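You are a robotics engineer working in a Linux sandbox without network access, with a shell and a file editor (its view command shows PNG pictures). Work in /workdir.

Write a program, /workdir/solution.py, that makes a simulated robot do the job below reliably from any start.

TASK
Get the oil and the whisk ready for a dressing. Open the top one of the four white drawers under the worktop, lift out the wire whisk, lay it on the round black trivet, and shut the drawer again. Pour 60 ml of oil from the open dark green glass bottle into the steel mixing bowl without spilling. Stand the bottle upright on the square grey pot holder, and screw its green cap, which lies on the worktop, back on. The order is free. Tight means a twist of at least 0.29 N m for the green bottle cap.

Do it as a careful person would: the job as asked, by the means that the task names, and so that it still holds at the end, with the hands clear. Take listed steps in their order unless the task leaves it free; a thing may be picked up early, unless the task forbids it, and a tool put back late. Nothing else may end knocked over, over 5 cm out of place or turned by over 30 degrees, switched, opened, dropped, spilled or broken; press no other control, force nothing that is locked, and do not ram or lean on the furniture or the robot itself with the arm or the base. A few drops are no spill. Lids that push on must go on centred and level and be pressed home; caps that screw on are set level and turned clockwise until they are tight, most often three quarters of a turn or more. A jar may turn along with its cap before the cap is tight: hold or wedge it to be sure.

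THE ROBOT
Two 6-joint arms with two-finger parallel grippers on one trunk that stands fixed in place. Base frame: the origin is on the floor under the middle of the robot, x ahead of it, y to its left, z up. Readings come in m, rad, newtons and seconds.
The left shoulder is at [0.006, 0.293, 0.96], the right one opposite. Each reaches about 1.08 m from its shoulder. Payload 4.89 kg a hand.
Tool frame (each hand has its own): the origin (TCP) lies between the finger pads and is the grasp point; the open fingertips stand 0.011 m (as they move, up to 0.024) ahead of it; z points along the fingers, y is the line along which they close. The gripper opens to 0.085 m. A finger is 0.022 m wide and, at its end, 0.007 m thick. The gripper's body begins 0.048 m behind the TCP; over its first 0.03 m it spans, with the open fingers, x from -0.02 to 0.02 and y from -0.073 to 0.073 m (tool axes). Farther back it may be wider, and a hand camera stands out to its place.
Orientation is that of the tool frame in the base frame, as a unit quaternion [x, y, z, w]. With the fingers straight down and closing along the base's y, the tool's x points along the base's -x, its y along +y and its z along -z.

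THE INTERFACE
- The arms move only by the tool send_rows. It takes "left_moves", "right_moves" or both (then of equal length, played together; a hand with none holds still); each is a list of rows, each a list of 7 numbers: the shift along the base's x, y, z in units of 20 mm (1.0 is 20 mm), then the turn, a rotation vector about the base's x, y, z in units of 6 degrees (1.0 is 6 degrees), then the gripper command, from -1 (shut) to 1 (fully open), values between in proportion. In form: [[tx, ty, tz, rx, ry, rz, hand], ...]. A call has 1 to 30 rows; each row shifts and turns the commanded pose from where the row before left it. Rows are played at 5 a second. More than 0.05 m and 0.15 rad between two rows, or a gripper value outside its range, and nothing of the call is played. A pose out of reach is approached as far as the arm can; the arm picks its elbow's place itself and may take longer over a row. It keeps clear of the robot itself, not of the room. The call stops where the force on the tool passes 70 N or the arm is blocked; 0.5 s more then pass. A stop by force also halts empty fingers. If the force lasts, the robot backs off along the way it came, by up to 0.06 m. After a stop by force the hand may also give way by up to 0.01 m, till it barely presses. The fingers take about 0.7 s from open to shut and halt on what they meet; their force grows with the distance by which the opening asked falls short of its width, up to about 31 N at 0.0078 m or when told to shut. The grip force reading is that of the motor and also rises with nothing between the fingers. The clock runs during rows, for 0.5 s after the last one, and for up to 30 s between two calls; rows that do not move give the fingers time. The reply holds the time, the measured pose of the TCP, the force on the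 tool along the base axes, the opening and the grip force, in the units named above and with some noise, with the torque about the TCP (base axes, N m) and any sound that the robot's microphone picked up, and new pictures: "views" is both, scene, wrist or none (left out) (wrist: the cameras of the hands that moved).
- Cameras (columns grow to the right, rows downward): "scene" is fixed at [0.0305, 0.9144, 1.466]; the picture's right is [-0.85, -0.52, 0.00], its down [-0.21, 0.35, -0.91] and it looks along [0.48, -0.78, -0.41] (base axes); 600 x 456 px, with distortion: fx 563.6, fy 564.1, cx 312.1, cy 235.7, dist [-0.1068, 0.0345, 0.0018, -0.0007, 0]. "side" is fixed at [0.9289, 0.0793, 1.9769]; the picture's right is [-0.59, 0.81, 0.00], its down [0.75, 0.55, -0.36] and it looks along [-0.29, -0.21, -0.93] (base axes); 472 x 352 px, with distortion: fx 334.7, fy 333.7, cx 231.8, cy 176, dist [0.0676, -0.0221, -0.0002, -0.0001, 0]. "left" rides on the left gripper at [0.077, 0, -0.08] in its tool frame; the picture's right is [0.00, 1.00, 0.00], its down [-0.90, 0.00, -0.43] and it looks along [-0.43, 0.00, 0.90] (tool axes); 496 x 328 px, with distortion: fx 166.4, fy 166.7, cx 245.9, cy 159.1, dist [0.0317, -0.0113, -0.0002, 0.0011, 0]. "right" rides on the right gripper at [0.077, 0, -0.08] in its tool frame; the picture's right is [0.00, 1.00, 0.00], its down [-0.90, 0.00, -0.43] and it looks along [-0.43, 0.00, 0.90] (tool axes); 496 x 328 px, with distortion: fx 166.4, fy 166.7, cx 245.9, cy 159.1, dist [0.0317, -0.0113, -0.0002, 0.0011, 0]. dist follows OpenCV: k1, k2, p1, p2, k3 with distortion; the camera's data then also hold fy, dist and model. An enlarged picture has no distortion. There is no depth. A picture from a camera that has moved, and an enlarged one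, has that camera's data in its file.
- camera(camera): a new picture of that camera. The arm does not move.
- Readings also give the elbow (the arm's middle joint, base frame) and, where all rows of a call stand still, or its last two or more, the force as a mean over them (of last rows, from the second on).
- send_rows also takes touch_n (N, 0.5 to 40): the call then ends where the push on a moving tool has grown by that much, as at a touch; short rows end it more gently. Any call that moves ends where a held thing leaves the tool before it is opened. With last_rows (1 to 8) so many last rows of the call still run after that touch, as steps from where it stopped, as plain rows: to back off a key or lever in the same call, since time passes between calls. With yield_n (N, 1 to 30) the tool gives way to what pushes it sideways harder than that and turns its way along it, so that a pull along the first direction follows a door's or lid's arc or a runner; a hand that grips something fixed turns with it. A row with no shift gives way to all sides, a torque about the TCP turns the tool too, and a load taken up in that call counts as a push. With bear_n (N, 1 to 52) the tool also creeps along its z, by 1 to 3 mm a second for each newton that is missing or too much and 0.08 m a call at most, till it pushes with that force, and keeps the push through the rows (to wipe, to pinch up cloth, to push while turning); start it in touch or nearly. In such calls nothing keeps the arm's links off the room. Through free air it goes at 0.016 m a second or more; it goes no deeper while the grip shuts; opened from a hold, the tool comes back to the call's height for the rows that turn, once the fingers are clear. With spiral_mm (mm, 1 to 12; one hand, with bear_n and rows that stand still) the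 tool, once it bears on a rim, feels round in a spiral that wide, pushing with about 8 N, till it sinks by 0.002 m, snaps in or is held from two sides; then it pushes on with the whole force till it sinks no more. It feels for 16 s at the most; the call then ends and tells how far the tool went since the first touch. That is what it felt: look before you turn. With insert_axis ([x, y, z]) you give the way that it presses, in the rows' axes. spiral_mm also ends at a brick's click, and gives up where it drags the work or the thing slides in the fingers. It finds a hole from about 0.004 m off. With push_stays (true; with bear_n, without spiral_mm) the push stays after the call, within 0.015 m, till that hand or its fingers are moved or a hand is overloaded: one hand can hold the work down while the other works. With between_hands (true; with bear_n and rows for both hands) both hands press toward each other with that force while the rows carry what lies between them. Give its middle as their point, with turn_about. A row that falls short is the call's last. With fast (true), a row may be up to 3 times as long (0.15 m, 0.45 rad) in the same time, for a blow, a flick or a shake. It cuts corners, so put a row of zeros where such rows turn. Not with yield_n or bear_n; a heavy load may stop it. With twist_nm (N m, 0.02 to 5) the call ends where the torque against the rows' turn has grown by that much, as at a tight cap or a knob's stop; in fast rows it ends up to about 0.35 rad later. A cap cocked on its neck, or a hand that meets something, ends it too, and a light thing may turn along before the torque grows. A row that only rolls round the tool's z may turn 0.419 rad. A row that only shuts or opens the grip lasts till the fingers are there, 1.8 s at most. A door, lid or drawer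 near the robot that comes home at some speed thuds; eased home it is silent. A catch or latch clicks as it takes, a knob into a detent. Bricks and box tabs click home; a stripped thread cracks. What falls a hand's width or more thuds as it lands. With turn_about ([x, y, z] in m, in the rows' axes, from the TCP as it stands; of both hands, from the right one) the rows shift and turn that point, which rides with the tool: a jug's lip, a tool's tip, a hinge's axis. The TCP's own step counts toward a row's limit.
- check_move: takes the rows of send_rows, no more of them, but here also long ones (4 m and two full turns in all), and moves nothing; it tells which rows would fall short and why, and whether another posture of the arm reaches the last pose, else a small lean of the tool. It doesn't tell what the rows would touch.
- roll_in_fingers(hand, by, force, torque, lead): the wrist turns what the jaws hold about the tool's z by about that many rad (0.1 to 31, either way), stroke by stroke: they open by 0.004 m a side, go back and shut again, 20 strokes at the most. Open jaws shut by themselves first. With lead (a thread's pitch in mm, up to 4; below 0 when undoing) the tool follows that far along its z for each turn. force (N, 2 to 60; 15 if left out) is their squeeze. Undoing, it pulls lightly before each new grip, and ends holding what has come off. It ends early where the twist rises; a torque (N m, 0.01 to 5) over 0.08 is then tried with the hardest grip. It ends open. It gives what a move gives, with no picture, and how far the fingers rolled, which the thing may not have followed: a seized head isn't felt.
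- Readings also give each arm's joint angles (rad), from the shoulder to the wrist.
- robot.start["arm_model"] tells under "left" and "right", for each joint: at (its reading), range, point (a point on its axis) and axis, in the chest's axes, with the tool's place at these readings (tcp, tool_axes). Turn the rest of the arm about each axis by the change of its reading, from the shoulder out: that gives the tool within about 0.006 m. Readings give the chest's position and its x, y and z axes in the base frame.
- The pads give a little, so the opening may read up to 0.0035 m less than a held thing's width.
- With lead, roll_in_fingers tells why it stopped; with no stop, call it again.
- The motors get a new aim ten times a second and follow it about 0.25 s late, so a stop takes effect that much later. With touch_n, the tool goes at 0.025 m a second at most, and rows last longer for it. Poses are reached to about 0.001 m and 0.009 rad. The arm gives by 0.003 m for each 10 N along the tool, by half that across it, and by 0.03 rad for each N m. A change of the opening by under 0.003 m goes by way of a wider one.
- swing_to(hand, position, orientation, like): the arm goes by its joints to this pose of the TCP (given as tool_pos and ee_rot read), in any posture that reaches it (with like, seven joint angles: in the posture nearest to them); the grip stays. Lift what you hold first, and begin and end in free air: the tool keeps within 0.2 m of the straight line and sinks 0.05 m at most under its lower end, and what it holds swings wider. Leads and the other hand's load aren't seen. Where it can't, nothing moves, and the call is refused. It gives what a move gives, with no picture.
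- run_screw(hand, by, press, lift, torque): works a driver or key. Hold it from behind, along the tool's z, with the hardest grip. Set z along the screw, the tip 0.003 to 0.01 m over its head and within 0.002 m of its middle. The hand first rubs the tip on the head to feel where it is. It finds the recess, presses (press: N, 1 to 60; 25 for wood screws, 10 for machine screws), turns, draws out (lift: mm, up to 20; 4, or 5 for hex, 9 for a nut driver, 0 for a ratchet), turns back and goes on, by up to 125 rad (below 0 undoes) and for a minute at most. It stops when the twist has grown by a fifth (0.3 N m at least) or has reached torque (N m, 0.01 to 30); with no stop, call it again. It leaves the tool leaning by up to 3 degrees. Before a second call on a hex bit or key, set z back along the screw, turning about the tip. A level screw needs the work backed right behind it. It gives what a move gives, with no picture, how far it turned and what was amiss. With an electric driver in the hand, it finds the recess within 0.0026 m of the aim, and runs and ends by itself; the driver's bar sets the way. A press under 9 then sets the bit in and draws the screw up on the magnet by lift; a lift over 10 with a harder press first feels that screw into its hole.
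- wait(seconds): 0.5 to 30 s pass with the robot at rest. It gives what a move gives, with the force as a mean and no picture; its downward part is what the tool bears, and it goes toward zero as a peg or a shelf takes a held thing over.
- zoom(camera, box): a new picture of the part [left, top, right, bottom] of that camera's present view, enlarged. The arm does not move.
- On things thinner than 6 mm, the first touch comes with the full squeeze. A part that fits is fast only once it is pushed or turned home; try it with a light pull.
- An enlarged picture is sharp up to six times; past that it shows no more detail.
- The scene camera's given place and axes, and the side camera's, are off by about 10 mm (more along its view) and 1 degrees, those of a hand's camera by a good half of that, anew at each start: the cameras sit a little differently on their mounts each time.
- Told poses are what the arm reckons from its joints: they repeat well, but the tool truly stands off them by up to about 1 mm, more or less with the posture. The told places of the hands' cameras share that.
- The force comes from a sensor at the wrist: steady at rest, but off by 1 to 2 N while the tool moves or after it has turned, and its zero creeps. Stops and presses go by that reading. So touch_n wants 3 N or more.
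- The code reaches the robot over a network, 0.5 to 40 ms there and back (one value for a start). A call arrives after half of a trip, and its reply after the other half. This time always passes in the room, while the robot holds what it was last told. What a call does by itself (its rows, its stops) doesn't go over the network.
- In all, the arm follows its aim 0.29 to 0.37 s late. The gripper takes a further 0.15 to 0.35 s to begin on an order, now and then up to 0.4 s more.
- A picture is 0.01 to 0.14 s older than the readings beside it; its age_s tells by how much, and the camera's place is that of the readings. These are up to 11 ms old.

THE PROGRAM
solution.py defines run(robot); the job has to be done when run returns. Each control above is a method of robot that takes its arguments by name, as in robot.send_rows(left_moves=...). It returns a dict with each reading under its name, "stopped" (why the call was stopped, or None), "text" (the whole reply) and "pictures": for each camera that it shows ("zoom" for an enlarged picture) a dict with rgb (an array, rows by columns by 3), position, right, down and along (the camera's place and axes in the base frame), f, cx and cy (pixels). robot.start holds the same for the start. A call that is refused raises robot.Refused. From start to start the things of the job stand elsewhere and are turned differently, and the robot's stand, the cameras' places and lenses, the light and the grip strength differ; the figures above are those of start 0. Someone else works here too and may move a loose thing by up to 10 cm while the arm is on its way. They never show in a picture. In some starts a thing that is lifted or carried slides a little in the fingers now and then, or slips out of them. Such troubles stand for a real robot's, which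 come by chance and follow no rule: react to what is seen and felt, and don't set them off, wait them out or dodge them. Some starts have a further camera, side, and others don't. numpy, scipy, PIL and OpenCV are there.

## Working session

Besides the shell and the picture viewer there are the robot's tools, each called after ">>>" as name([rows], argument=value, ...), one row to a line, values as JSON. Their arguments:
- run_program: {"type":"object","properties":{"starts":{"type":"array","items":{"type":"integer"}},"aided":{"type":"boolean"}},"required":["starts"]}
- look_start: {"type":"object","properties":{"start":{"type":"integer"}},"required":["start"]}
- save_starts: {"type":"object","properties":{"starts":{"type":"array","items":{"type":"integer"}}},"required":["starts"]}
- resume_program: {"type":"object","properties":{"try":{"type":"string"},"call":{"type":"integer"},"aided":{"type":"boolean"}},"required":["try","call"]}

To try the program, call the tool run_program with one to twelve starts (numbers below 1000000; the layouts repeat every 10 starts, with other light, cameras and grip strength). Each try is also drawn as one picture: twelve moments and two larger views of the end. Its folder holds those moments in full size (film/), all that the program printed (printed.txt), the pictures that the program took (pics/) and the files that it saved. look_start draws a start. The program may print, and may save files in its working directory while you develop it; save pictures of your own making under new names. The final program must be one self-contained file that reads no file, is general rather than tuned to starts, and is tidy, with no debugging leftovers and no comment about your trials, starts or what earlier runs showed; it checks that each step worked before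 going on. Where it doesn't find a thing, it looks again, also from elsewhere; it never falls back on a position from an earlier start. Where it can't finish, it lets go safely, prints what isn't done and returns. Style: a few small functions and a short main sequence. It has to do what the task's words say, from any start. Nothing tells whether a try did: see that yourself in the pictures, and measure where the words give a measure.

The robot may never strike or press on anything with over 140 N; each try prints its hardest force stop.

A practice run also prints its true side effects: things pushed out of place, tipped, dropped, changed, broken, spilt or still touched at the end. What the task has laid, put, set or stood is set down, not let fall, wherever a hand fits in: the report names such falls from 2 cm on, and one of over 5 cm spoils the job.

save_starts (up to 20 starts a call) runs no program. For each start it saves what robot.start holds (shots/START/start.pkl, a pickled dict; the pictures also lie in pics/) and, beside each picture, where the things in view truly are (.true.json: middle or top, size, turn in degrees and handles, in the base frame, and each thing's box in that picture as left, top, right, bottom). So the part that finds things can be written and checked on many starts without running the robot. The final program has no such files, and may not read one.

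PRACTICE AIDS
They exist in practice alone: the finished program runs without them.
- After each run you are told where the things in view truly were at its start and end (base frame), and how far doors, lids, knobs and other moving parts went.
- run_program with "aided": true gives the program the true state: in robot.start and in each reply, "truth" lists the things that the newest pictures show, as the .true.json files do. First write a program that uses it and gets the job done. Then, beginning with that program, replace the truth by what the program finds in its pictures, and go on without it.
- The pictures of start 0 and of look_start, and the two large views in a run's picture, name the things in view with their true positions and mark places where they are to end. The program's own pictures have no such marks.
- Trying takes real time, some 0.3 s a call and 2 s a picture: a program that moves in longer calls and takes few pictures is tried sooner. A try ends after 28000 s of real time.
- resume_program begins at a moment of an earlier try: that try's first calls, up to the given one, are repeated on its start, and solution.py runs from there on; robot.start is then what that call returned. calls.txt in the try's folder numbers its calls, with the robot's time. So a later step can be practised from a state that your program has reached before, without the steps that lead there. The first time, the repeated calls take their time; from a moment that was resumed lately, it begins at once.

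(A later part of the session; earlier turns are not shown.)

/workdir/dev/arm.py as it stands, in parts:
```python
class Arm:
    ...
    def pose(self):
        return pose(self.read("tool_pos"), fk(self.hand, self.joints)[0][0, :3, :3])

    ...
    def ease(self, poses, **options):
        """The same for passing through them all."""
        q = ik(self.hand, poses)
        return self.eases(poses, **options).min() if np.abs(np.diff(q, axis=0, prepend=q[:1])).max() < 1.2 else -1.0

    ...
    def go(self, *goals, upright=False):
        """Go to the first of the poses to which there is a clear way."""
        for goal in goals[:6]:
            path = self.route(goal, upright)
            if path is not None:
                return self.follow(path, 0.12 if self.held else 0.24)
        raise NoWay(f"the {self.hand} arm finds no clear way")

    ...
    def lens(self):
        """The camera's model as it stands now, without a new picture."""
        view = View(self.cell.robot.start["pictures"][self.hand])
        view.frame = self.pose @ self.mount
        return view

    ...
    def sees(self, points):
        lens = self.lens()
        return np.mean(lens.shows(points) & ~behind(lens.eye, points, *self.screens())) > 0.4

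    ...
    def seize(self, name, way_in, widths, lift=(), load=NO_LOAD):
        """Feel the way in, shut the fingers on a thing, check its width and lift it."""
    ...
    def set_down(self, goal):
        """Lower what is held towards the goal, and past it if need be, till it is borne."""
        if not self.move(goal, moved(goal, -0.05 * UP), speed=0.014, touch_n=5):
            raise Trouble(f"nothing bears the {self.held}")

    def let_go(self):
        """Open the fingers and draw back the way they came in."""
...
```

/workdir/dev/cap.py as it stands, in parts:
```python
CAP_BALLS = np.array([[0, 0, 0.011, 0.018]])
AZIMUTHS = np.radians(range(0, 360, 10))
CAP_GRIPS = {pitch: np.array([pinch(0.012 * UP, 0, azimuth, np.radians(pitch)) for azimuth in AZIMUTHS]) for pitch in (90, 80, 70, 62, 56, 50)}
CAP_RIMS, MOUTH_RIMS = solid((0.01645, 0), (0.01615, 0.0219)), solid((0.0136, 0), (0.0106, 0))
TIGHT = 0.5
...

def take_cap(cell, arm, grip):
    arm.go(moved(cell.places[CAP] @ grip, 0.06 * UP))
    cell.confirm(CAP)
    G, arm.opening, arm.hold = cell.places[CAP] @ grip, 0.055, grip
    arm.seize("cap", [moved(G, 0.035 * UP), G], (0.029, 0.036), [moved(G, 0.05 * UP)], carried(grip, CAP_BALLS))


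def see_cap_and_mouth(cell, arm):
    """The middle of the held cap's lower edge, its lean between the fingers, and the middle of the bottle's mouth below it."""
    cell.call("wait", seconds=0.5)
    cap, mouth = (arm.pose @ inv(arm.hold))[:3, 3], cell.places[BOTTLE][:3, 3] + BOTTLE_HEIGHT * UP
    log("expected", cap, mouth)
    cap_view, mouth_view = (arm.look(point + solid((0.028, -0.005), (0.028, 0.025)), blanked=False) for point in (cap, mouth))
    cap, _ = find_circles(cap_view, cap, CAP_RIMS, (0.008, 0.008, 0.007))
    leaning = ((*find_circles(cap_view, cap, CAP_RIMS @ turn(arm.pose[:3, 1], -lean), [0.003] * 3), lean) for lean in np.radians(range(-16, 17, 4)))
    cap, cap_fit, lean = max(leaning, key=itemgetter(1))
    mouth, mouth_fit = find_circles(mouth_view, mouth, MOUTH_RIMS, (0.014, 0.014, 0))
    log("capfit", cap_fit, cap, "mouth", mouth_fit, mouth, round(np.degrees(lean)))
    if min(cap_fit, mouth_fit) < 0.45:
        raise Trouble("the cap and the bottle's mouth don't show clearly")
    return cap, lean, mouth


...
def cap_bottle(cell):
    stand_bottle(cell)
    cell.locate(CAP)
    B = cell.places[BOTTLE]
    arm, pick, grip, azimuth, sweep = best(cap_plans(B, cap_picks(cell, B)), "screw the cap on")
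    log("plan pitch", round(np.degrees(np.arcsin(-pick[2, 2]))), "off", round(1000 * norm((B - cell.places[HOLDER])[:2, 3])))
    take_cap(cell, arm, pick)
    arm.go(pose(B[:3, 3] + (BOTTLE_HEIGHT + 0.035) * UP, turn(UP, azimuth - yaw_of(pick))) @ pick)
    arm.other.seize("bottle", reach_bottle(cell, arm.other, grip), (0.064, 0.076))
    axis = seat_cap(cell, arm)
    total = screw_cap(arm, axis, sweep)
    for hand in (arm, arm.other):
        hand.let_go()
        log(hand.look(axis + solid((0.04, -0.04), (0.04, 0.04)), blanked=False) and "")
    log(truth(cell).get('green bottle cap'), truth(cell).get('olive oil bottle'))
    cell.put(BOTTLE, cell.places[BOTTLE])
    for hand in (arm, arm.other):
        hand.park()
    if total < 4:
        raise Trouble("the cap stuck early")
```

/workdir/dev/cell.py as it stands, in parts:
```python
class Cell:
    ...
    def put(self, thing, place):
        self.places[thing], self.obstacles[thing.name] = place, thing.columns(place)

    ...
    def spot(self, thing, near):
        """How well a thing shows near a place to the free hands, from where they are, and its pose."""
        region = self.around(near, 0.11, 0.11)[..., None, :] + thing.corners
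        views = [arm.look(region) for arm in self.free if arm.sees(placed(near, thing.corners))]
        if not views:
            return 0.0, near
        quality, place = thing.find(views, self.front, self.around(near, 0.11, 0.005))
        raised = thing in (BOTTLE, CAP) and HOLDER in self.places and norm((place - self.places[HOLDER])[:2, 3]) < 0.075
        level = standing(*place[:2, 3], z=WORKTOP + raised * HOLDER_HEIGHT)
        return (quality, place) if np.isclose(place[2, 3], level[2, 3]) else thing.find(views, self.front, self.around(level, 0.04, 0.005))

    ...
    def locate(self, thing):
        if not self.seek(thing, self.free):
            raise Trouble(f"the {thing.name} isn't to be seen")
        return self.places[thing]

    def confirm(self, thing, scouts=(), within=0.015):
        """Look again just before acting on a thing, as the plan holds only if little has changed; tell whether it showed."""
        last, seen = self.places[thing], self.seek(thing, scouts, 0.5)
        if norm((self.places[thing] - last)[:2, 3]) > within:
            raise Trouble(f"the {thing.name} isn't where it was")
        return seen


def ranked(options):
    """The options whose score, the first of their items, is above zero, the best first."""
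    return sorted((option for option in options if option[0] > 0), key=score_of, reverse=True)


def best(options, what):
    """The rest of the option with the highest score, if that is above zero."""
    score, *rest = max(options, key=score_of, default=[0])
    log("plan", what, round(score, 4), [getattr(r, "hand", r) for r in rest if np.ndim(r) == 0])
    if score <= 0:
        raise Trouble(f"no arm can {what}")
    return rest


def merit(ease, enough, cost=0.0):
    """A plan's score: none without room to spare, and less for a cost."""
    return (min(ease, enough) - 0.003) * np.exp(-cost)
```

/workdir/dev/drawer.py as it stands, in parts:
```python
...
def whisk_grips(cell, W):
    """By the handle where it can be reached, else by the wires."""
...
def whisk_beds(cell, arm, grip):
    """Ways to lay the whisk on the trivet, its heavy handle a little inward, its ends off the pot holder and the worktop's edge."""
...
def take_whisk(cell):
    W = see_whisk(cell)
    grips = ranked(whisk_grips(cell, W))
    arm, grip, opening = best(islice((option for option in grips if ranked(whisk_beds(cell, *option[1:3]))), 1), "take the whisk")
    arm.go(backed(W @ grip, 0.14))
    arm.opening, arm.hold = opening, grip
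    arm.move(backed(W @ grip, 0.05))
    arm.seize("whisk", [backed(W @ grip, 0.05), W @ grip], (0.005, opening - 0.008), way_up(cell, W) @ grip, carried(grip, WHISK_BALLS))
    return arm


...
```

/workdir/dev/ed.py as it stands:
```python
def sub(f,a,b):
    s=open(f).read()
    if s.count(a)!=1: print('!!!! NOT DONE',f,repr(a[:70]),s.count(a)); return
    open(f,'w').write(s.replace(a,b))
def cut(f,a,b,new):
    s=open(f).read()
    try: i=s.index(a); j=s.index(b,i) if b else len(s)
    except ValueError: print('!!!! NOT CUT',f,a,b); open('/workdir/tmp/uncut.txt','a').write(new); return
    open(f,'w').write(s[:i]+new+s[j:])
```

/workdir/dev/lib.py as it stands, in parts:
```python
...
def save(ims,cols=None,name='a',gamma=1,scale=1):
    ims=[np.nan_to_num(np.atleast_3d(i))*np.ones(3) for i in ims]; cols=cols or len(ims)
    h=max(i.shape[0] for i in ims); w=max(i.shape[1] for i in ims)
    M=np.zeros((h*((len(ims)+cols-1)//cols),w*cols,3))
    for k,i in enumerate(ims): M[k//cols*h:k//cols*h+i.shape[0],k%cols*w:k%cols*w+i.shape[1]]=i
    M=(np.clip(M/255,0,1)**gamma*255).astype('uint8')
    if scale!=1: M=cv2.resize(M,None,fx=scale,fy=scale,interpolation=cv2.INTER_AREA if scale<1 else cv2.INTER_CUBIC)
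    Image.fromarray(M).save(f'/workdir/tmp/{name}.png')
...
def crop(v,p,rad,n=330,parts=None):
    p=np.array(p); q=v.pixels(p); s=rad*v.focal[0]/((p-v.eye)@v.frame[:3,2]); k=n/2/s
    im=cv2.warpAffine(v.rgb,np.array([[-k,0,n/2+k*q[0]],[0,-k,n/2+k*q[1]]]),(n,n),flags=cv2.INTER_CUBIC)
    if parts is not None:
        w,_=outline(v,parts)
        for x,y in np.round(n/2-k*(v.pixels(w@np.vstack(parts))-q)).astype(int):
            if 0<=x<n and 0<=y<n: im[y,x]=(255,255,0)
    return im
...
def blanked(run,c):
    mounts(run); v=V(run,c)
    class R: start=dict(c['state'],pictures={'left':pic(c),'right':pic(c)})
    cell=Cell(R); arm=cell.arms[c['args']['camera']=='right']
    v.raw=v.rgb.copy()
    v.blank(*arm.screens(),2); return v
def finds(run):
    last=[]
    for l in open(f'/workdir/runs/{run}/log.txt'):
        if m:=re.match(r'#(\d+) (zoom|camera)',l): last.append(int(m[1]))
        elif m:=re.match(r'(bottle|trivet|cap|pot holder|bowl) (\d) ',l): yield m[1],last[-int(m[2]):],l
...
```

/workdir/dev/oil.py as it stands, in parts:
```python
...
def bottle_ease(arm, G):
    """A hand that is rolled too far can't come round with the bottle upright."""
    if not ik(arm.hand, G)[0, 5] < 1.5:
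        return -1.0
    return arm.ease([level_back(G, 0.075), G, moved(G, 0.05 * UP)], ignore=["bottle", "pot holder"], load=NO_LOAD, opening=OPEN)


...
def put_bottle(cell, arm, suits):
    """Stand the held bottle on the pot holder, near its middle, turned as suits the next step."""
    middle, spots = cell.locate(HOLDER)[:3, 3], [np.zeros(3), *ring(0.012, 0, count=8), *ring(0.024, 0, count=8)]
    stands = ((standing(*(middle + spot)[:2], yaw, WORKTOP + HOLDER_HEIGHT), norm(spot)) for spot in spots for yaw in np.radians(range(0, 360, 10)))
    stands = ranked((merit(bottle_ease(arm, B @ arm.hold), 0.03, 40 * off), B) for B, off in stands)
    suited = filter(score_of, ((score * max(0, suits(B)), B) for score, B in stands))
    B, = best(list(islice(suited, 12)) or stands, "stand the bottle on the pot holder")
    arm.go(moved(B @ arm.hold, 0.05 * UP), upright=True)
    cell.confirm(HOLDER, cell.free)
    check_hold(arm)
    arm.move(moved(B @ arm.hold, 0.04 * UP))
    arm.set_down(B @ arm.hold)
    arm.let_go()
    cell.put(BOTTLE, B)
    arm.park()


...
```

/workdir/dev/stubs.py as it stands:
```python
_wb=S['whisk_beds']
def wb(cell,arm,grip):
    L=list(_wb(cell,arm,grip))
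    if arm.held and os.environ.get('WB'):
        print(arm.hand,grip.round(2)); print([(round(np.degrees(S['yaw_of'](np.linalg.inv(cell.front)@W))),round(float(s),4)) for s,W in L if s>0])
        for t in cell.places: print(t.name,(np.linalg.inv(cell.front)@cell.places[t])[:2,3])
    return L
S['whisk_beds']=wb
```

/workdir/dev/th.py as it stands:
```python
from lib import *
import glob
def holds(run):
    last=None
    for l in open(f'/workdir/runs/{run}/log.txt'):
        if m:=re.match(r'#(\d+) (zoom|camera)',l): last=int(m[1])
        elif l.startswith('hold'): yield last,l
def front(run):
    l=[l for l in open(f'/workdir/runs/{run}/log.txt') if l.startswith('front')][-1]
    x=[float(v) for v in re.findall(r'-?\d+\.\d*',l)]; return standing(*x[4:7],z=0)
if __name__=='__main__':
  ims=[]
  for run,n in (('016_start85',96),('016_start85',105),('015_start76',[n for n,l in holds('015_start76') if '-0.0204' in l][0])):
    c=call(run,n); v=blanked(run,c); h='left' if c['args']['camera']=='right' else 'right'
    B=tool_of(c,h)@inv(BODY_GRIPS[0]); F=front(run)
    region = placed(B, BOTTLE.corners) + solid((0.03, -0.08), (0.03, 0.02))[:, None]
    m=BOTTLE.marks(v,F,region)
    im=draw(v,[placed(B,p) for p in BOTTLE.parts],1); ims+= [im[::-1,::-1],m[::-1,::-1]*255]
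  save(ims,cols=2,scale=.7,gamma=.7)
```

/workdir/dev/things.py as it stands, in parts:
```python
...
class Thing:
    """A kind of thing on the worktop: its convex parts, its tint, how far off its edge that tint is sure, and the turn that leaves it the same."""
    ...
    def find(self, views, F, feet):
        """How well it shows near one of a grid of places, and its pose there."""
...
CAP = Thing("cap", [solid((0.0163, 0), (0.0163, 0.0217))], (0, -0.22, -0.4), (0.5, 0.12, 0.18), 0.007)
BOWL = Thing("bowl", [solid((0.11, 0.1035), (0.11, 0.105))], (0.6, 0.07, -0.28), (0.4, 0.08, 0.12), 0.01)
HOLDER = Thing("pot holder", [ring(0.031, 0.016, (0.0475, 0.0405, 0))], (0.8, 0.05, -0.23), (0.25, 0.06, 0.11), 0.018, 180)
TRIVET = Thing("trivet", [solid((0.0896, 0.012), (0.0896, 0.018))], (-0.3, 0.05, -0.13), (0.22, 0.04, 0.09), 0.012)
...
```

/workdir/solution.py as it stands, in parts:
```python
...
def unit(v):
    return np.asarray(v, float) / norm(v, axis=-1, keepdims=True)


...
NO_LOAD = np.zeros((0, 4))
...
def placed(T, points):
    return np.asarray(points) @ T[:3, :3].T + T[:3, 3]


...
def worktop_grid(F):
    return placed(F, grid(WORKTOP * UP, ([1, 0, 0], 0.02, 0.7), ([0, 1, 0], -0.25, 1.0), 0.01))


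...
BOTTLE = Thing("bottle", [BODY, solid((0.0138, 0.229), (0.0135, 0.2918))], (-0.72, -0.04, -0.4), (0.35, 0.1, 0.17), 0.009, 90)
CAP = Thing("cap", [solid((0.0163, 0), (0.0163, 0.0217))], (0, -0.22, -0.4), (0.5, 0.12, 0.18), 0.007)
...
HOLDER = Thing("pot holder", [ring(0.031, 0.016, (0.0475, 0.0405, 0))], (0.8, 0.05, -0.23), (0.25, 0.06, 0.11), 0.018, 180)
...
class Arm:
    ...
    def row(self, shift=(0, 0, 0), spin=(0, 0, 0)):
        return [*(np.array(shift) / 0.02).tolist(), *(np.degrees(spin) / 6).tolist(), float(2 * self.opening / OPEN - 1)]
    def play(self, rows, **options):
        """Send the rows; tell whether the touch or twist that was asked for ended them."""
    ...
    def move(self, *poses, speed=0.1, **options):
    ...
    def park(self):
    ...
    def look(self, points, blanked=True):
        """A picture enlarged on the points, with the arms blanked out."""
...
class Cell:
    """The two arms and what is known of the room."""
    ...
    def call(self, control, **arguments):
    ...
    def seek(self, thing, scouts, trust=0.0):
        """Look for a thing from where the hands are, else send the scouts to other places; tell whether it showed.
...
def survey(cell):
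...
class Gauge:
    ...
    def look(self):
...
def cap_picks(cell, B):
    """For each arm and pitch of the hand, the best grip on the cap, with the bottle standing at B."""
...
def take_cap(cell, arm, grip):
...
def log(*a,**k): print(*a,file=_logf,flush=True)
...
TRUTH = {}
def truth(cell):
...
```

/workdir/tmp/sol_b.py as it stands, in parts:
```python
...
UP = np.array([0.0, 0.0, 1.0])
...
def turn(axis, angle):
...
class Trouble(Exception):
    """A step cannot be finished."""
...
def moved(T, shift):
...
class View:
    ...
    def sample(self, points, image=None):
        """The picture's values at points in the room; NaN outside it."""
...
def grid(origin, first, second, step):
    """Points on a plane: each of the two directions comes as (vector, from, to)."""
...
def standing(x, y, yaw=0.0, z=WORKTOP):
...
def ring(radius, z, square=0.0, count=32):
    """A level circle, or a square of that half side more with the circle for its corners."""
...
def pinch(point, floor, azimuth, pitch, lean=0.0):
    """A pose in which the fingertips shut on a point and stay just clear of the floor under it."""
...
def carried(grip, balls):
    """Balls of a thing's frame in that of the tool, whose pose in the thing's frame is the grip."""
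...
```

```bash
cd /workdir/dev; python3 - <<'E'
from ed import *
sub('things.py','ring(0.031, 0.016, (0.0475, 0.0405, 0))','ring(0.031, 0.01, (0.048, 0.0405, 0))')
sub('cell.py','''def best(options, what):''','''def weighed(options, worth, count):
    """So many of the best options that are worth something for the step after, scored with that worth too."""
    return list(islice(filter(score_of, ((score * max(0, worth(*rest)), *rest) for score, *rest in ranked(options))), count))


def best(options, what):''')
sub('drawer.py','''    grips = ranked(whisk_grips(cell, W))
    arm, grip, opening = best(islice((option for option in grips if ranked(whisk_beds(cell, *option[1:3]))), 1), "take the whisk")''','''    laid = lambda arm, grip, _: min(0.003, max(map(score_of, whisk_beds(cell, arm, grip))))
    arm, grip, opening = best(weighed(whisk_grips(cell, W), laid, 40), "take the whisk")''')
sub('oil.py','''    stands = ranked((merit(bottle_ease(arm, B @ arm.hold), 0.03, 40 * off), B) for B, off in stands)
    suited = filter(score_of, ((score * max(0, suits(B)), B) for score, B in stands))
    B, = best(list(islice(suited, 12)) or stands, "stand the bottle on the pot holder")''','''    ease = lambda G: min(bottle_ease(arm, G), 0.015 + arm.ease([moved(G, 0.05 * UP)]))
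    stands = ranked((merit(ease(B @ arm.hold), 0.025, 40 * off), B) for B, off in stands)
    B, = best(weighed(stands, suits, 12) or stands, "stand the bottle on the pot holder")''')
E
echo "if len(sys.argv)>2: exec(open('/workdir/dev/'+sys.argv[2]).read())" > stubs.py
./mk; cat ../runs/012_start47/printed.txt; (./mocks 0 9; ./mocks 2045 2045) 2>&1; python3 -c "
from PIL import Image
im=Image.open('../runs/012_start47/film.png'); w,h=im.size
im.crop((0,int(h*0.6),w,h)).save('../tmp/a.png')"
```

```text
cap_bottle: the cap slipped out of the left hand
cap_bottle: the left hand missed the cap
cap_bottle: the left hand missed the cap
cap_bottle: the left hand missed the cap
cap_bottle: no arm can screw the cap on
Not done: cap screwed tight
Done.|1 sim 261 cpu 11|
Done.|0 sim 251 cpu 12|
Done.|3 sim 263 cpu 12|
Done.|2 sim 292 cpu 20|
Done.|4 sim 264 cpu 12|
Done.|5 sim 259 cpu 12|
Done.|6 sim 268 cpu 15|
Done.|7 sim 258 cpu 12|
Done.|8 sim 247 cpu 13|
Done.|9 sim 263 cpu 13|
moved pot holder 0.1 0.07|Done.|2045 sim 264 cpu 12|
```

View /workdir/tmp/a.png

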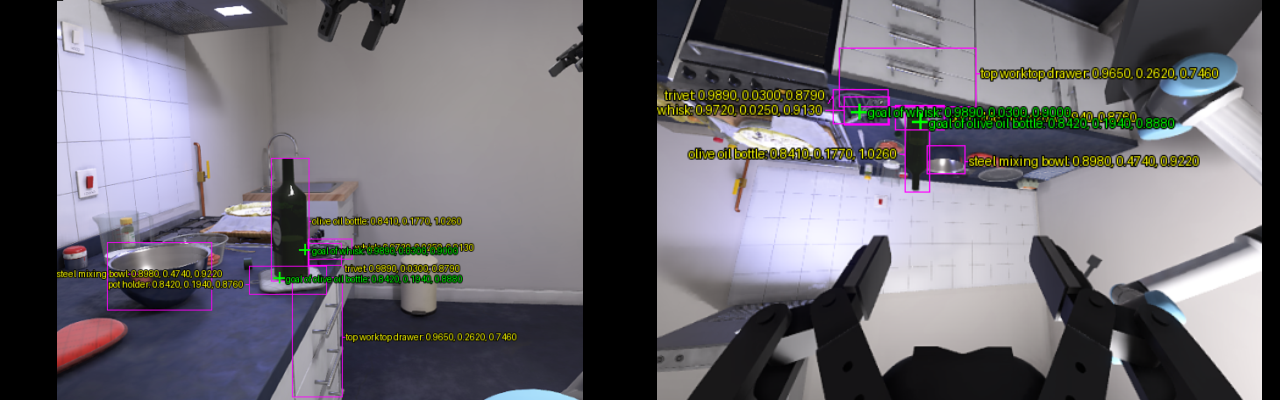

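```bash
cd /workdir/dev; cp ../solution.py ../tmp/sol_c.py; cat > e9.py <<'E'


def run(robot):
    cell = Cell(robot)
    survey(cell)
    rng = np.random.default_rng()
    for k in range(3):
        _, arm, pitch, grip = ranked(cap_picks(cell, cell.places[BOTTLE]))[0]
        take_cap(cell, arm, grip)
        h = rng.uniform(0.06, 0.33)
        arm.move(moved(arm.origin[0], h * UP))
        d = unit((cell.places[HOLDER] - cell.places[CAP])[:3, 3] + 0.05 * rng.normal(size=3) * [1, 1, 0])
        arm.opening, arm.held, arm.load, arm.origin, arm.way_out = 0.045, None, NO_LOAD, [], []
        arm.play([arm.row(0.008 * d + 0.005 * UP)] * 7)
        cell.call("wait", seconds=2)
        arm.park()
        TRUTH.clear()
        for a in cell.arms:
            a.look(worktop_grid(cell.front)); truth(cell)
        seen = cell.seek(CAP, ())
        for a in cell.arms:
            a.look(placed(cell.places[CAP], CAP.corners)); truth(cell)
        t = TRUTH.get('green bottle cap')
        log("DROP", round(h, 2), seen, t)
        print(round(h, 2), seen, t and placed(inv(cell.front), t['centre']).round(3))
        if not seen or not t or t['centre'][2] > 0.883:
            break
E
./mk e9
```

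```text
(no output)
```

>>> run_program(starts=[0,1,2,3,4,5,6,7,8,9], aided=true)

```text
start 0: the program ran to its end; ended at 37 s after 58 calls; force stops 0; side effects: none; picture: runs/019_start0/film.png
truly, at the start (base frame, m): top worktop drawer middle [0.828, -0.329, 0.746], slid to 0.0 (shut 0.0, open 0.475); trivet middle [0.66, -0.381, 0.879], turned -46.0 degrees; olive oil bottle middle [0.932, 0.04, 1.016], turned 148.0 degrees; steel mixing bowl middle [1.065, -0.307, 0.922], turned -49.0 degrees; pot holder middle [0.814, -0.15, 0.876], turned -142.0 degrees
truly, at the end (base frame, m): top worktop drawer middle [0.828, -0.329, 0.746], slid to 0.0 (shut 0.0, open 0.475); trivet middle [0.66, -0.381, 0.879], turned -46.0 degrees; olive oil bottle middle [0.932, 0.04, 1.016], turned 148.0 degrees; steel mixing bowl middle [1.065, -0.307, 0.922], turned -49.0 degrees; pot holder middle [0.814, -0.15, 0.876], turned -142.0 degrees
truly, parts that move: top worktop drawer slides from 0 (shut) to 475 (open) mm: 0 at the start, 0 to 0 on the way, 0 at the end; second worktop drawer slides from 0 (shut) to 475 (open) mm: 0 at the start, 0 to 0 on the way, 0 at the end
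0.1 True None

start 1: the program ran to its end; ended at 39 s after 54 calls; force stops 0; side effects: none; picture: runs/019_start1/film.png
truly, at the start (base frame, m): top worktop drawer middle [0.965, 0.192, 0.746], slid to 0.0 (shut 0.0, open 0.475); trivet middle [0.96, 0.023, 0.879], turned 140.0 degrees; olive oil bottle middle [0.68, 0.435, 1.016], turned 96.0 degrees; steel mixing bowl middle [0.901, 0.386, 0.922], turned 136.0 degrees; pot holder middle [0.777, 0.15, 0.876], turned -44.0 degrees
truly, at the end (base frame, m): top worktop drawer middle [0.965, 0.192, 0.746], slid to 0.0 (shut 0.0, open 0.475); trivet middle [0.96, 0.023, 0.879], turned 140.0 degrees; olive oil bottle middle [0.68, 0.435, 1.016], turned 96.0 degrees; steel mixing bowl middle [0.901, 0.386, 0.922], turned 136.0 degrees; pot holder middle [0.777, 0.15, 0.876], turned -44.0 degrees
truly, parts that move: top worktop drawer slides from 0 (shut) to 475 (open) mm: 0 at the start, 0 to 0 on the way, 0 at the end; second worktop drawer slides from 0 (shut) to 475 (open) mm: 0 at the start, 0 to 0 on the way, 0 at the end
0.14 True None

start 2: the program ran to its end; ended at 37 s after 54 calls; force stops 0; side effects: none; picture: runs/019_start2/film.png
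truly, at the start (base frame, m): top worktop drawer middle [0.918, -0.247, 0.746], slid to 0.0 (shut 0.0, open 0.475); trivet middle [0.799, -0.339, 0.879], turned 3.0 degrees; olive oil bottle middle [0.881, 0.206, 1.016], turned 70.0 degrees; steel mixing bowl middle [1.02, -0.05, 0.922], turned -90.0 degrees; pot holder middle [0.8, -0.13, 0.876], turned -90.0 degrees
truly, at the end (base frame, m): top worktop drawer middle [0.918, -0.247, 0.746], slid to 0.0 (shut 0.0, open 0.475); trivet middle [0.799, -0.339, 0.879], turned 3.0 degrees; olive oil bottle middle [0.881, 0.206, 1.016], turned 70.0 degrees; steel mixing bowl middle [1.02, -0.05, 0.922], turned -90.0 degrees; pot holder middle [0.8, -0.13, 0.876], turned -90.0 degrees
truly, parts that move: top worktop drawer slides from 0 (shut) to 475 (open) mm: 0 at the start, 0 to 0 on the way, 0 at the end; second worktop drawer slides from 0 (shut) to 475 (open) mm: 0 at the start, 0 to 0 on the way, 0 at the end
0.13 True None

start 3: the program ran to its end; ended at 40 s after 56 calls; force stops 0; side effects: none; picture: runs/019_start3/film.png
truly, at the start (base frame, m): top worktop drawer middle [0.93, 0.156, 0.746], slid to 0.0 (shut 0.0, open 0.475); trivet middle [0.927, -0.042, 0.879], turned 50.0 degrees; olive oil bottle middle [0.478, 0.332, 1.016], turned -53.0 degrees; steel mixing bowl middle [0.969, 0.4, 0.922], turned -46.0 degrees; pot holder middle [0.734, 0.12, 0.876], turned 45.0 degrees
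truly, at the end (base frame, m): top worktop drawer middle [0.93, 0.156, 0.746], slid to 0.0 (shut 0.0, open 0.475); trivet middle [0.927, -0.042, 0.879], turned 50.0 degrees; olive oil bottle middle [0.478, 0.332, 1.016], turned -53.0 degrees; steel mixing bowl middle [0.969, 0.4, 0.922], turned -46.0 degrees; pot holder middle [0.734, 0.12, 0.876], turned 45.0 degrees
truly, parts that move: top worktop drawer slides from 0 (shut) to 475 (open) mm: 0 at the start, 0 to 0 on the way, 0 at the end; second worktop drawer slides from 0 (shut) to 475 (open) mm: 0 at the start, 0 to 0 on the way, 0 at the end
0.21 True None

start 4: the program ran to its end; ended at 38 s after 52 calls; force stops 0; side effects: none; picture: runs/019_start4/film.png
truly, at the start (base frame, m): top worktop drawer middle [0.895, 0.262, 0.746], slid to 0.0 (shut 0.0, open 0.475); trivet middle [0.874, 0.078, 0.879], turned -46.0 degrees; olive oil bottle middle [0.503, 0.556, 1.016], turned 28.0 degrees; steel mixing bowl middle [0.87, 0.52, 0.922], turned 45.0 degrees; pot holder middle [0.728, 0.261, 0.876], turned -45.0 degrees
truly, at the end (base frame, m): top worktop drawer middle [0.895, 0.262, 0.746], slid to 0.0 (shut 0.0, open 0.475); trivet middle [0.874, 0.078, 0.879], turned -46.0 degrees; olive oil bottle middle [0.503, 0.556, 1.016], turned 28.0 degrees; steel mixing bowl middle [0.87, 0.52, 0.922], turned 45.0 degrees; pot holder middle [0.728, 0.261, 0.876], turned -45.0 degrees
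truly, parts that move: top worktop drawer slides from 0 (shut) to 475 (open) mm: 0 at the start, 0 to 0 on the way, 0 at the end; second worktop drawer slides from 0 (shut) to 475 (open) mm: 0 at the start, 0 to 0 on the way, 0 at the end
0.31 True None

start 5: the program ran to its end; ended at 41 s after 53 calls; force stops 0; side effects: olive oil/cap on the floor; picture: runs/019_start5/film.png
truly, at the start (base frame, m): top worktop drawer middle [0.895, 0.192, 0.746], slid to 0.0 (shut 0.0, open 0.475); trivet middle [0.928, -0.02, 0.879], turned -50.0 degrees; olive oil bottle middle [0.488, 0.374, 1.016], turned 16.0 degrees; steel mixing bowl middle [0.876, 0.413, 0.922], turned -25.0 degrees; pot holder middle [0.741, 0.129, 0.876], turned 159.0 degrees; green bottle cap middle [0.594, 0.255, 0.881], turned -45.0 degrees
truly, at the end (base frame, m): top worktop drawer middle [0.895, 0.192, 0.746], slid to 0.0 (shut 0.0, open 0.475); trivet middle [0.928, -0.02, 0.879], turned -50.0 degrees; olive oil bottle middle [0.488, 0.374, 1.016], turned 16.0 degrees; steel mixing bowl middle [0.876, 0.413, 0.922], turned -25.0 degrees; pot holder middle [0.741, 0.129, 0.876], turned 159.0 degrees
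truly, parts that move: top worktop drawer slides from 0 (shut) to 475 (open) mm: 0 at the start, 0 to 0 on the way, 0 at the end; second worktop drawer slides from 0 (shut) to 475 (open) mm: 0 at the start, 0 to 0 on the way, 0 at the end
0.3 False None

start 6: the program ran to its end; ended at 41 s after 54 calls; force stops 0; side effects: none; picture: runs/019_start6/film.png
truly, at the start (base frame, m): top worktop drawer middle [0.93, 0.156, 0.746], slid to 0.0 (shut 0.0, open 0.475); trivet middle [0.972, -0.064, 0.879], turned -49.0 degrees; olive oil bottle middle [0.491, 0.42, 1.016], turned 1.0 degrees; steel mixing bowl middle [0.974, 0.441, 0.922], turned -126.0 degrees; pot holder middle [0.789, 0.093, 0.876], turned 125.0 degrees
truly, at the end (base frame, m): top worktop drawer middle [0.93, 0.156, 0.746], slid to 0.0 (shut 0.0, open 0.475); trivet middle [0.972, -0.064, 0.879], turned -49.0 degrees; olive oil bottle middle [0.491, 0.42, 1.016], turned 1.0 degrees; steel mixing bowl middle [0.974, 0.441, 0.922], turned -126.0 degrees; pot holder middle [0.789, 0.093, 0.876], turned 125.0 degrees
truly, parts that move: top worktop drawer slides from 0 (shut) to 475 (open) mm: 0 at the start, 0 to 0 on the way, 0 at the end; second worktop drawer slides from 0 (shut) to 475 (open) mm: 0 at the start, 0 to 0 on the way, 0 at the end
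0.25 True None

start 7: the program ran to its end; ended at 36 s after 52 calls; force stops 0; side effects: none; picture: runs/019_start7/film.png
truly, at the start (base frame, m): top worktop drawer middle [0.965, 0.262, 0.746], slid to 0.0 (shut 0.0, open 0.475); trivet middle [0.989, 0.03, 0.879], turned -130.0 degrees; olive oil bottle middle [0.725, 0.399, 1.016], turned 171.0 degrees; steel mixing bowl middle [0.898, 0.474, 0.922], turned -45.0 degrees; pot holder middle [0.842, 0.194, 0.876], turned -23.0 degrees
truly, at the end (base frame, m): top worktop drawer middle [0.965, 0.262, 0.746], slid to 0.0 (shut 0.0, open 0.475); trivet middle [0.989, 0.03, 0.879], turned -130.0 degrees; olive oil bottle middle [0.725, 0.399, 1.016], turned 171.0 degrees; steel mixing bowl middle [0.898, 0.474, 0.922], turned -45.0 degrees; pot holder middle [0.842, 0.194, 0.876], turned -23.0 degrees
truly, parts that move: top worktop drawer slides from 0 (shut) to 475 (open) mm: 0 at the start, 0 to 0 on the way, 0 at the end; second worktop drawer slides from 0 (shut) to 475 (open) mm: 0 at the start, 0 to 0 on the way, 0 at the end
0.16 True None

start 8: the program ran to its end; ended at 38 s after 56 calls; force stops 0; side effects: olive oil/cap on the floor; olive oil/cap was dropped, not set down; picture: runs/019_start8/film.png
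truly, at the start (base frame, m): top worktop drawer middle [0.758, -0.258, 0.746], slid to 0.0 (shut 0.0, open 0.475); trivet middle [0.579, -0.231, 0.879], turned 162.0 degrees; olive oil bottle middle [0.957, 0.04, 1.016], turned 70.0 degrees; steel mixing bowl middle [0.969, -0.24, 0.922], turned 122.0 degrees; pot holder middle [0.756, -0.092, 0.876], turned -135.0 degrees
truly, at the end (base frame, m): top worktop drawer middle [0.758, -0.258, 0.746], slid to 0.0 (shut 0.0, open 0.475); trivet middle [0.579, -0.231, 0.879], turned 162.0 degrees; olive oil bottle middle [0.957, 0.04, 1.016], turned 70.0 degrees; steel mixing bowl middle [0.969, -0.24, 0.922], turned 122.0 degrees; pot holder middle [0.756, -0.092, 0.876], turned -135.0 degrees
truly, parts that move: top worktop drawer slides from 0 (shut) to 475 (open) mm: 0 at the start, 0 to 0 on the way, 0 at the end; second worktop drawer slides from 0 (shut) to 475 (open) mm: 0 at the start, 0 to 0 on the way, 0 at the end
0.29 False None

start 9: the program ran to its end; ended at 40 s after 52 calls; force stops 0; side effects: none; picture: runs/019_start9/film.png
truly, at the start (base frame, m): top worktop drawer middle [0.824, 0.404, 0.746], slid to 0.0 (shut 0.0, open 0.475); trivet middle [0.853, 0.168, 0.879], turned 60.0 degrees; olive oil bottle middle [0.478, 0.695, 1.016], turned -110.0 degrees; steel mixing bowl middle [0.868, 0.702, 0.922], turned -141.0 degrees; pot holder middle [0.641, 0.409, 0.876], turned -43.0 degrees
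truly, at the end (base frame, m): top worktop drawer middle [0.824, 0.404, 0.746], slid to 0.0 (shut 0.0, open 0.475); trivet middle [0.853, 0.168, 0.879], turned 60.0 degrees; olive oil bottle middle [0.478, 0.695, 1.016], turned -110.0 degrees; steel mixing bowl middle [0.868, 0.702, 0.922], turned -141.0 degrees; pot holder middle [0.641, 0.409, 0.876], turned -43.0 degrees
truly, parts that move: top worktop drawer slides from 0 (shut) to 475 (open) mm: 0 at the start, 0 to 0 on the way, 0 at the end; second worktop drawer slides from 0 (shut) to 475 (open) mm: 0 at the start, 0 to 0 on the way, 0 at the end
0.23 True None
```

```bash
cd /workdir/dev; ./mk; cat > t.py <<'E'
from th import *
ims=[]
for s in (0,1,2,3,4,6,7,9):
    run=f'019_start{s}'; F=front(run)
    L=[(ns,l) for name,ns,l in finds(run) if name=='cap']
    ns,l=L[-1]; x=[float(v) for v in re.findall(r'-?\d+\.\d*',l)]
    print(s,l.strip(),placed(inv(F),[*x[2:4],.87]))
    for n in (ns*2)[:2]:
        v=blanked(run,call(run,n)); ims.append(crop(v,[*x[2:4],.882],.04,140))
run='012_start47'
for ns,l in [(ns,l) for name,ns,l in finds(run) if name=='cap'][-8:]:
    x=[float(v) for v in re.findall(r'-?\d+\.\d*',l)]; print(ns,l.strip())
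    v=blanked(run,call(run,ns[0])); ims.append(crop(v,[*x[2:4],.882],.04,140))
save(ims,cols=8,gamma=.7)
E
python3 t.py
```

```text
0 cap 2 0.28 0.62 [ 0.9652 -0.028  -0.023 ] 0.29 [0.1288 0.3075 0.87  ]
1 cap 2 0.6 0.68 [ 0.6744  0.2487 -0.1025] 0.41 [0.0812 0.2432 0.87  ]
2 cap 2 0.61 0.74 [0.75   0.0006 0.0484] 0.52 [0.0777 0.2507 0.87  ]
3 cap 2 0.55 0.75 [0.6449 0.2817 0.0833] 0.52 [0.1349 0.2873 0.87  ]
4 cap 2 0.51 0.68 [ 0.6238  0.3125 -0.033 ] 0.54 [0.0934 0.2284 0.87  ]
6 cap 2 0.4 0.63 [ 0.7113  0.1938 -0.0702] 0.46 [0.119  0.1813 0.87  ]
7 cap 2 0.73 0.99 [ 0.6722  0.3097 -0.1504] 0.59 [0.0724 0.2395 0.87  ]
9 cap 2 0.8 0.84 [0.5319 0.4629 0.0759] 0.59 [0.0801 0.2494 0.87  ]
[283, 284] cap 2 0.3 0.44 [ 0.9954  0.223  -0.0714] 0.2
[287, 288] cap 2 0.31 0.54 [0.9957 0.2231 0.0905] 0.2
[298, 299] cap 2 0.39 0.36 [ 0.9967  0.2268 -0.1417] 0.21
[302, 303] cap 2 0.4 0.41 [ 0.9974  0.2278 -0.1159] 0.21
[305, 306] cap 2 0.29 0.41 [0.9944 0.2254 0.0339] 0.17
[309, 310] cap 2 0.29 0.47 [0.9946 0.2259 0.0801] 0.17
[320, 321] cap 2 0.41 0.41 [ 0.9976  0.2309 -0.0438] 0.21
[324, 325] cap 2 0.41 0.38 [ 0.9981  0.2313 -0.1068] 0.2
```

View /workdir/tmp/a.png

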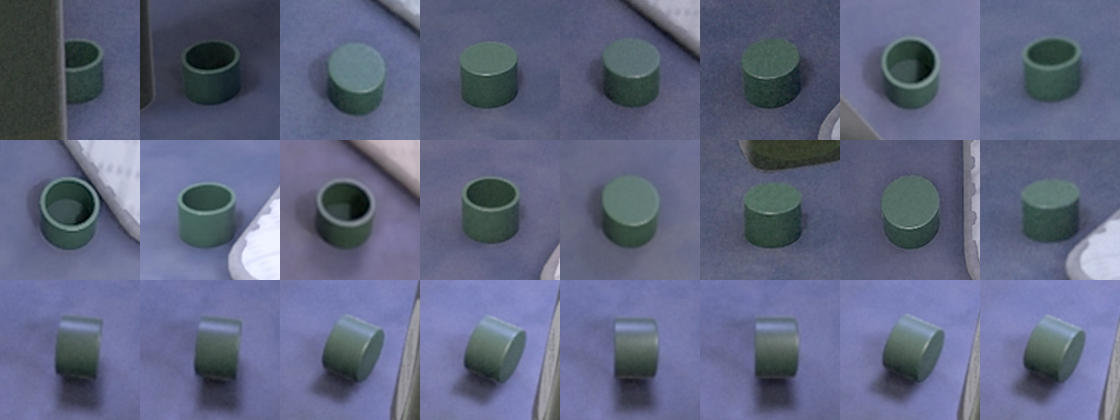

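```bash
cd /workdir/dev; python3 - <<'E'
from ed import *
sub('things.py','''BOWL = Thing(''','''ON_SIDE = pose([-0.011, 0, 0.0165], turn([0, 1, 0], np.pi / 2))
LYING_CAP = Thing("cap", [placed(ON_SIDE, CAP.corners)], CAP.tint, CAP.spread, CAP.margin, 180)
BOWL = Thing(''')
E
cat > t.py <<'E'
from th import *
def hollow(view,C):
    rim, inside = (view.sample(placed(C, ring(r, 0.0217)), view.light) for r in (0.0148, 0.009))
    return np.nanmedian(rim-inside), unit(view.eye-C[:3,3])@C[:3,2]
jobs=[(f'019_start{s}',-1) for s in (0,1,2,3,4,6,7,9)]+[('012_start47',k) for k in (-8,-4,-1)]+[(d.split('/')[-2],k) for d in sorted(glob.glob('/workdir/runs/01[568]*/log.txt')) for k in (2,)]
for run,k in jobs[int(sys.argv[1])::2]:
    F=front(run)
    L=[(ns,l) for name,ns,l in finds(run) if name=='cap' and float(l.split()[2])>0.2]
    if k>=len(L): continue
    ns,l=L[k]; x=[float(v) for v in re.findall(r'-?\d+\.\d*',l)]
    vs=[blanked(run,call(run,n)) for n in ns]; feet=grid([*x[2:4],.87],(F[:3,0],-.04,.04),(F[:3,1],-.04,.04),.005)
    (q,C),(r,L)=(t.find(vs,F,feet) for t in (CAP,LYING_CAP))
    print(run.replace('_start','_'),round(q,2),round(r,2),*[np.round(hollow(v,C)[0],2) for v in vs],*([np.round(hollow(v,L@standing(0,0,a,0)@ON_SIDE),2) for a in (0,np.pi) for v in vs] if r>q else []))
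E
python3 t.py 0 > ../tmp/h0.txt & python3 t.py 1 > ../tmp/h1.txt; wait; sort ../tmp/h0.txt ../tmp/h1.txt | sed 's/  */ /g' | paste - - - 
```

```text
012_47 0.12 0.33 0.04 0.0 [ 0.09 -0.01] [ 0.02 -0.87] [-0.1 0.15] [-0.05 0.88]	012_47 0.13 0.33 -0.11 0.03 [-0.03 0.12] [ 0.03 -0.84] [-0.01 0.02] [-0.03 0.84]	012_47 0.15 0.39 -0.12 0.01 [ 0.05 -0.27] [ 0. -0.83] [0.07 0.29] [0.02 0.84]
015_70 0.49 0.32 0.03 0.01	015_71 0.44 0.39 -0.01 0.03	015_72 0.57 0.35 0.03 0.02
015_73 0.55 0.41 -0.02 0.03	015_74 0.56 0.34 -0.01 0.03	015_75 0.66 0.44 -0.0 0.03
015_76 0.61 0.39 -0.0 0.03	015_77 0.69 0.38 -0.0 0.03	015_78 0.4 0.26 0.02 0.07
015_79 0.45 0.33 0.01 -0.02	016_71 0.45 0.36 -0.02 0.03	016_80 0.45 0.27 0.02 0.03
016_81 0.63 0.34 -0.01 0.02	016_82 0.47 0.41 -0.0 0.03	016_83 0.47 0.36 -0.02 0.02
016_84 0.54 0.41 0.02 -0.0	016_85 0.7 0.56 0.02	016_86 0.5 0.35 -0.01 0.03
016_87 0.52 0.34 -0.0 0.02	016_88 0.35 0.31 0.02 -0.05	016_89 0.77 0.33 0.02 0.03
016_92 0.5 0.36 0.03 0.01	018_100 0.46 0.25 0.02 0.01	018_101 0.51 0.35 -0.04 0.02
018_102 0.4 0.36 0.01 0.01	018_103 0.62 0.42 0.01 0.02	018_104 0.52 0.39 0.03 0.0
018_105 0.54 0.28 -0.03 0.03	018_106 0.42 0.44 -0.02 0.02 [-0.01 -0.03] [ 0. -0.81] [-0.01 0.06] [-0.05 0.82]	018_107 0.7 0.3 0.02 0.02
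018_108 0.43 0.27 0.02 0.04	018_109 0.77 0.33 0.01 0.02	018_115 0.67 0.41 0.03 0.03
018_119 0.66 0.38 0.02 0.02	019_0 0.2 0.11 0.61 1.03	019_1 0.44 0.34 -0.05 0.03
019_2 0.59 0.34 -0.0 0.01	019_3 0.34 0.28 0.96 0.54	019_4 0.5 0.23 0.7 0.82
019_6 0.28 0.23 1.16 0.83	019_7 0.41 0.29 0.02 0.03	019_9 0.72 0.42 0.01 -0.01
```

```bash
cd /workdir/dev; python3 - <<'E'
from ed import *
sub('cell.py','raised = thing in (BOTTLE, CAP) and','raised = thing in (BOTTLE, CAP, LYING_CAP) and')
sub('cap.py','''CAP_RIMS, MOUTH_RIMS =''','''TIPPING_GRIPS = [pinch(0.012 * UP, 0, azimuth, np.radians(pitch)) for azimuth, pitch in ((0, 52), (0, 60), (np.pi, 142), (np.pi, 150))]
CAP_RIMS, MOUTH_RIMS =''')
cut('cap.py','def take_cap','def see_cap_and_mouth','''def take_cap(cell, arm, grip, cap=CAP):
    arm.go(moved(cell.places[cap] @ grip, 0.06 * UP))
    cell.confirm(cap)
    G, arm.opening, arm.hold = cell.places[cap] @ grip, 0.055, grip
    arm.seize("cap", [moved(G, 0.035 * UP), G], (0.029, 0.036), [moved(G, 0.05 * UP)], carried(grip, CAP_BALLS))


def hollowness(cell, C):
    """Above zero if the end of the cap that is its top in this pose shows open, below zero if it shows closed."""
    rim, inside = (placed(C, ring(radius, 0.0217)) for radius in (0.0148, 0.009))
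    views = [arm.look(rim) for arm in cell.free if arm.sees(rim) and unit(arm.lens().eye - C[:3, 3]) @ C[:3, 2] > 0.25]
    return np.nansum([np.median(view.sample(rim, view.light) - view.sample(inside, view.light)) - 0.25 for view in views])


def tip_cap(cell, cap, starts, ends):
    """Tip the cap by a quarter turn, from the handiest of some poses to the handiest of others."""
    def plan(arm, grip):
        ease = lambda C: arm.ease([moved(C @ grip, 0.06 * UP), C @ grip], ignore=["cap", "pot holder"], opening=0.055)
        start, end = max(starts, key=ease), max(ends, key=ease)
        return merit(min(ease(start), ease(end)), 0.03), arm, start @ grip, end @ grip

    arm, start, end = best((plan(arm, grip) for arm in cell.arms for grip in TIPPING_GRIPS), "turn the cap over")
    take_cap(cell, arm, inv(cell.places[cap]) @ start, cap)
    arm.go(moved(end, 0.04 * UP))
    arm.set_down(end)
    arm.let_go()
    arm.park()


def right_cap(cell):
    """Find the cap; if it lies on its side or its back, turn it over till its open end is down."""
    for _ in range(5):
        if not cell.seek(CAP, cell.free):
            cell.put(CAP, cell.locate(LYING_CAP))
        (flat, C), (lying, L) = (cell.spot(cap, cell.places[CAP]) for cap in (CAP, LYING_CAP))
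        spun = [C @ standing(0, 0, yaw, 0) for yaw in AZIMUTHS]
        if lying > 1.6 * flat:
            cell.put(LYING_CAP, L)
            tip_cap(cell, LYING_CAP, [min((L @ standing(0, 0, yaw, 0) @ ON_SIDE for yaw in (0, np.pi)), key=partial(hollowness, cell))], spun)
        elif hollowness(cell, C) > 0:
            tip_cap(cell, CAP, spun, spun @ ON_SIDE)
        else:
            return
    raise Trouble("the cap doesn't come to stand")


''')
sub('cap.py','''    cell.locate(CAP)
    B = cell''','''    right_cap(cell)
    B = cell''')
E
cat > e9.py <<'E'


def run(robot):
    cell = Cell(robot)
    survey(cell)
    rng = np.random.default_rng()
    for k in range(3):
        _, arm, pitch, grip = ranked(cap_picks(cell, cell.places[BOTTLE]))[0]
        take_cap(cell, arm, grip)
        h = rng.uniform(0.1, 0.24)
        arm.move(moved(arm.origin[0], h * UP))
        d = unit((cell.places[HOLDER] - cell.places[CAP])[:3, 3] + 0.1 * cell.front[:3, 0] + 0.05 * rng.normal(size=3) * [1, 1, 0])
        arm.opening, arm.held, arm.load, arm.origin, arm.way_out = 0.045, None, NO_LOAD, [], []
        arm.play([arm.row(0.008 * d + 0.005 * UP)] * 7)
        arm.park()
        log("DROP")
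        try:
            right_cap(cell)
        except Trouble as t:
            print(k, t); log("TROUBLE", t)
            break
E
./mk e9
```

```text
(no output)
```

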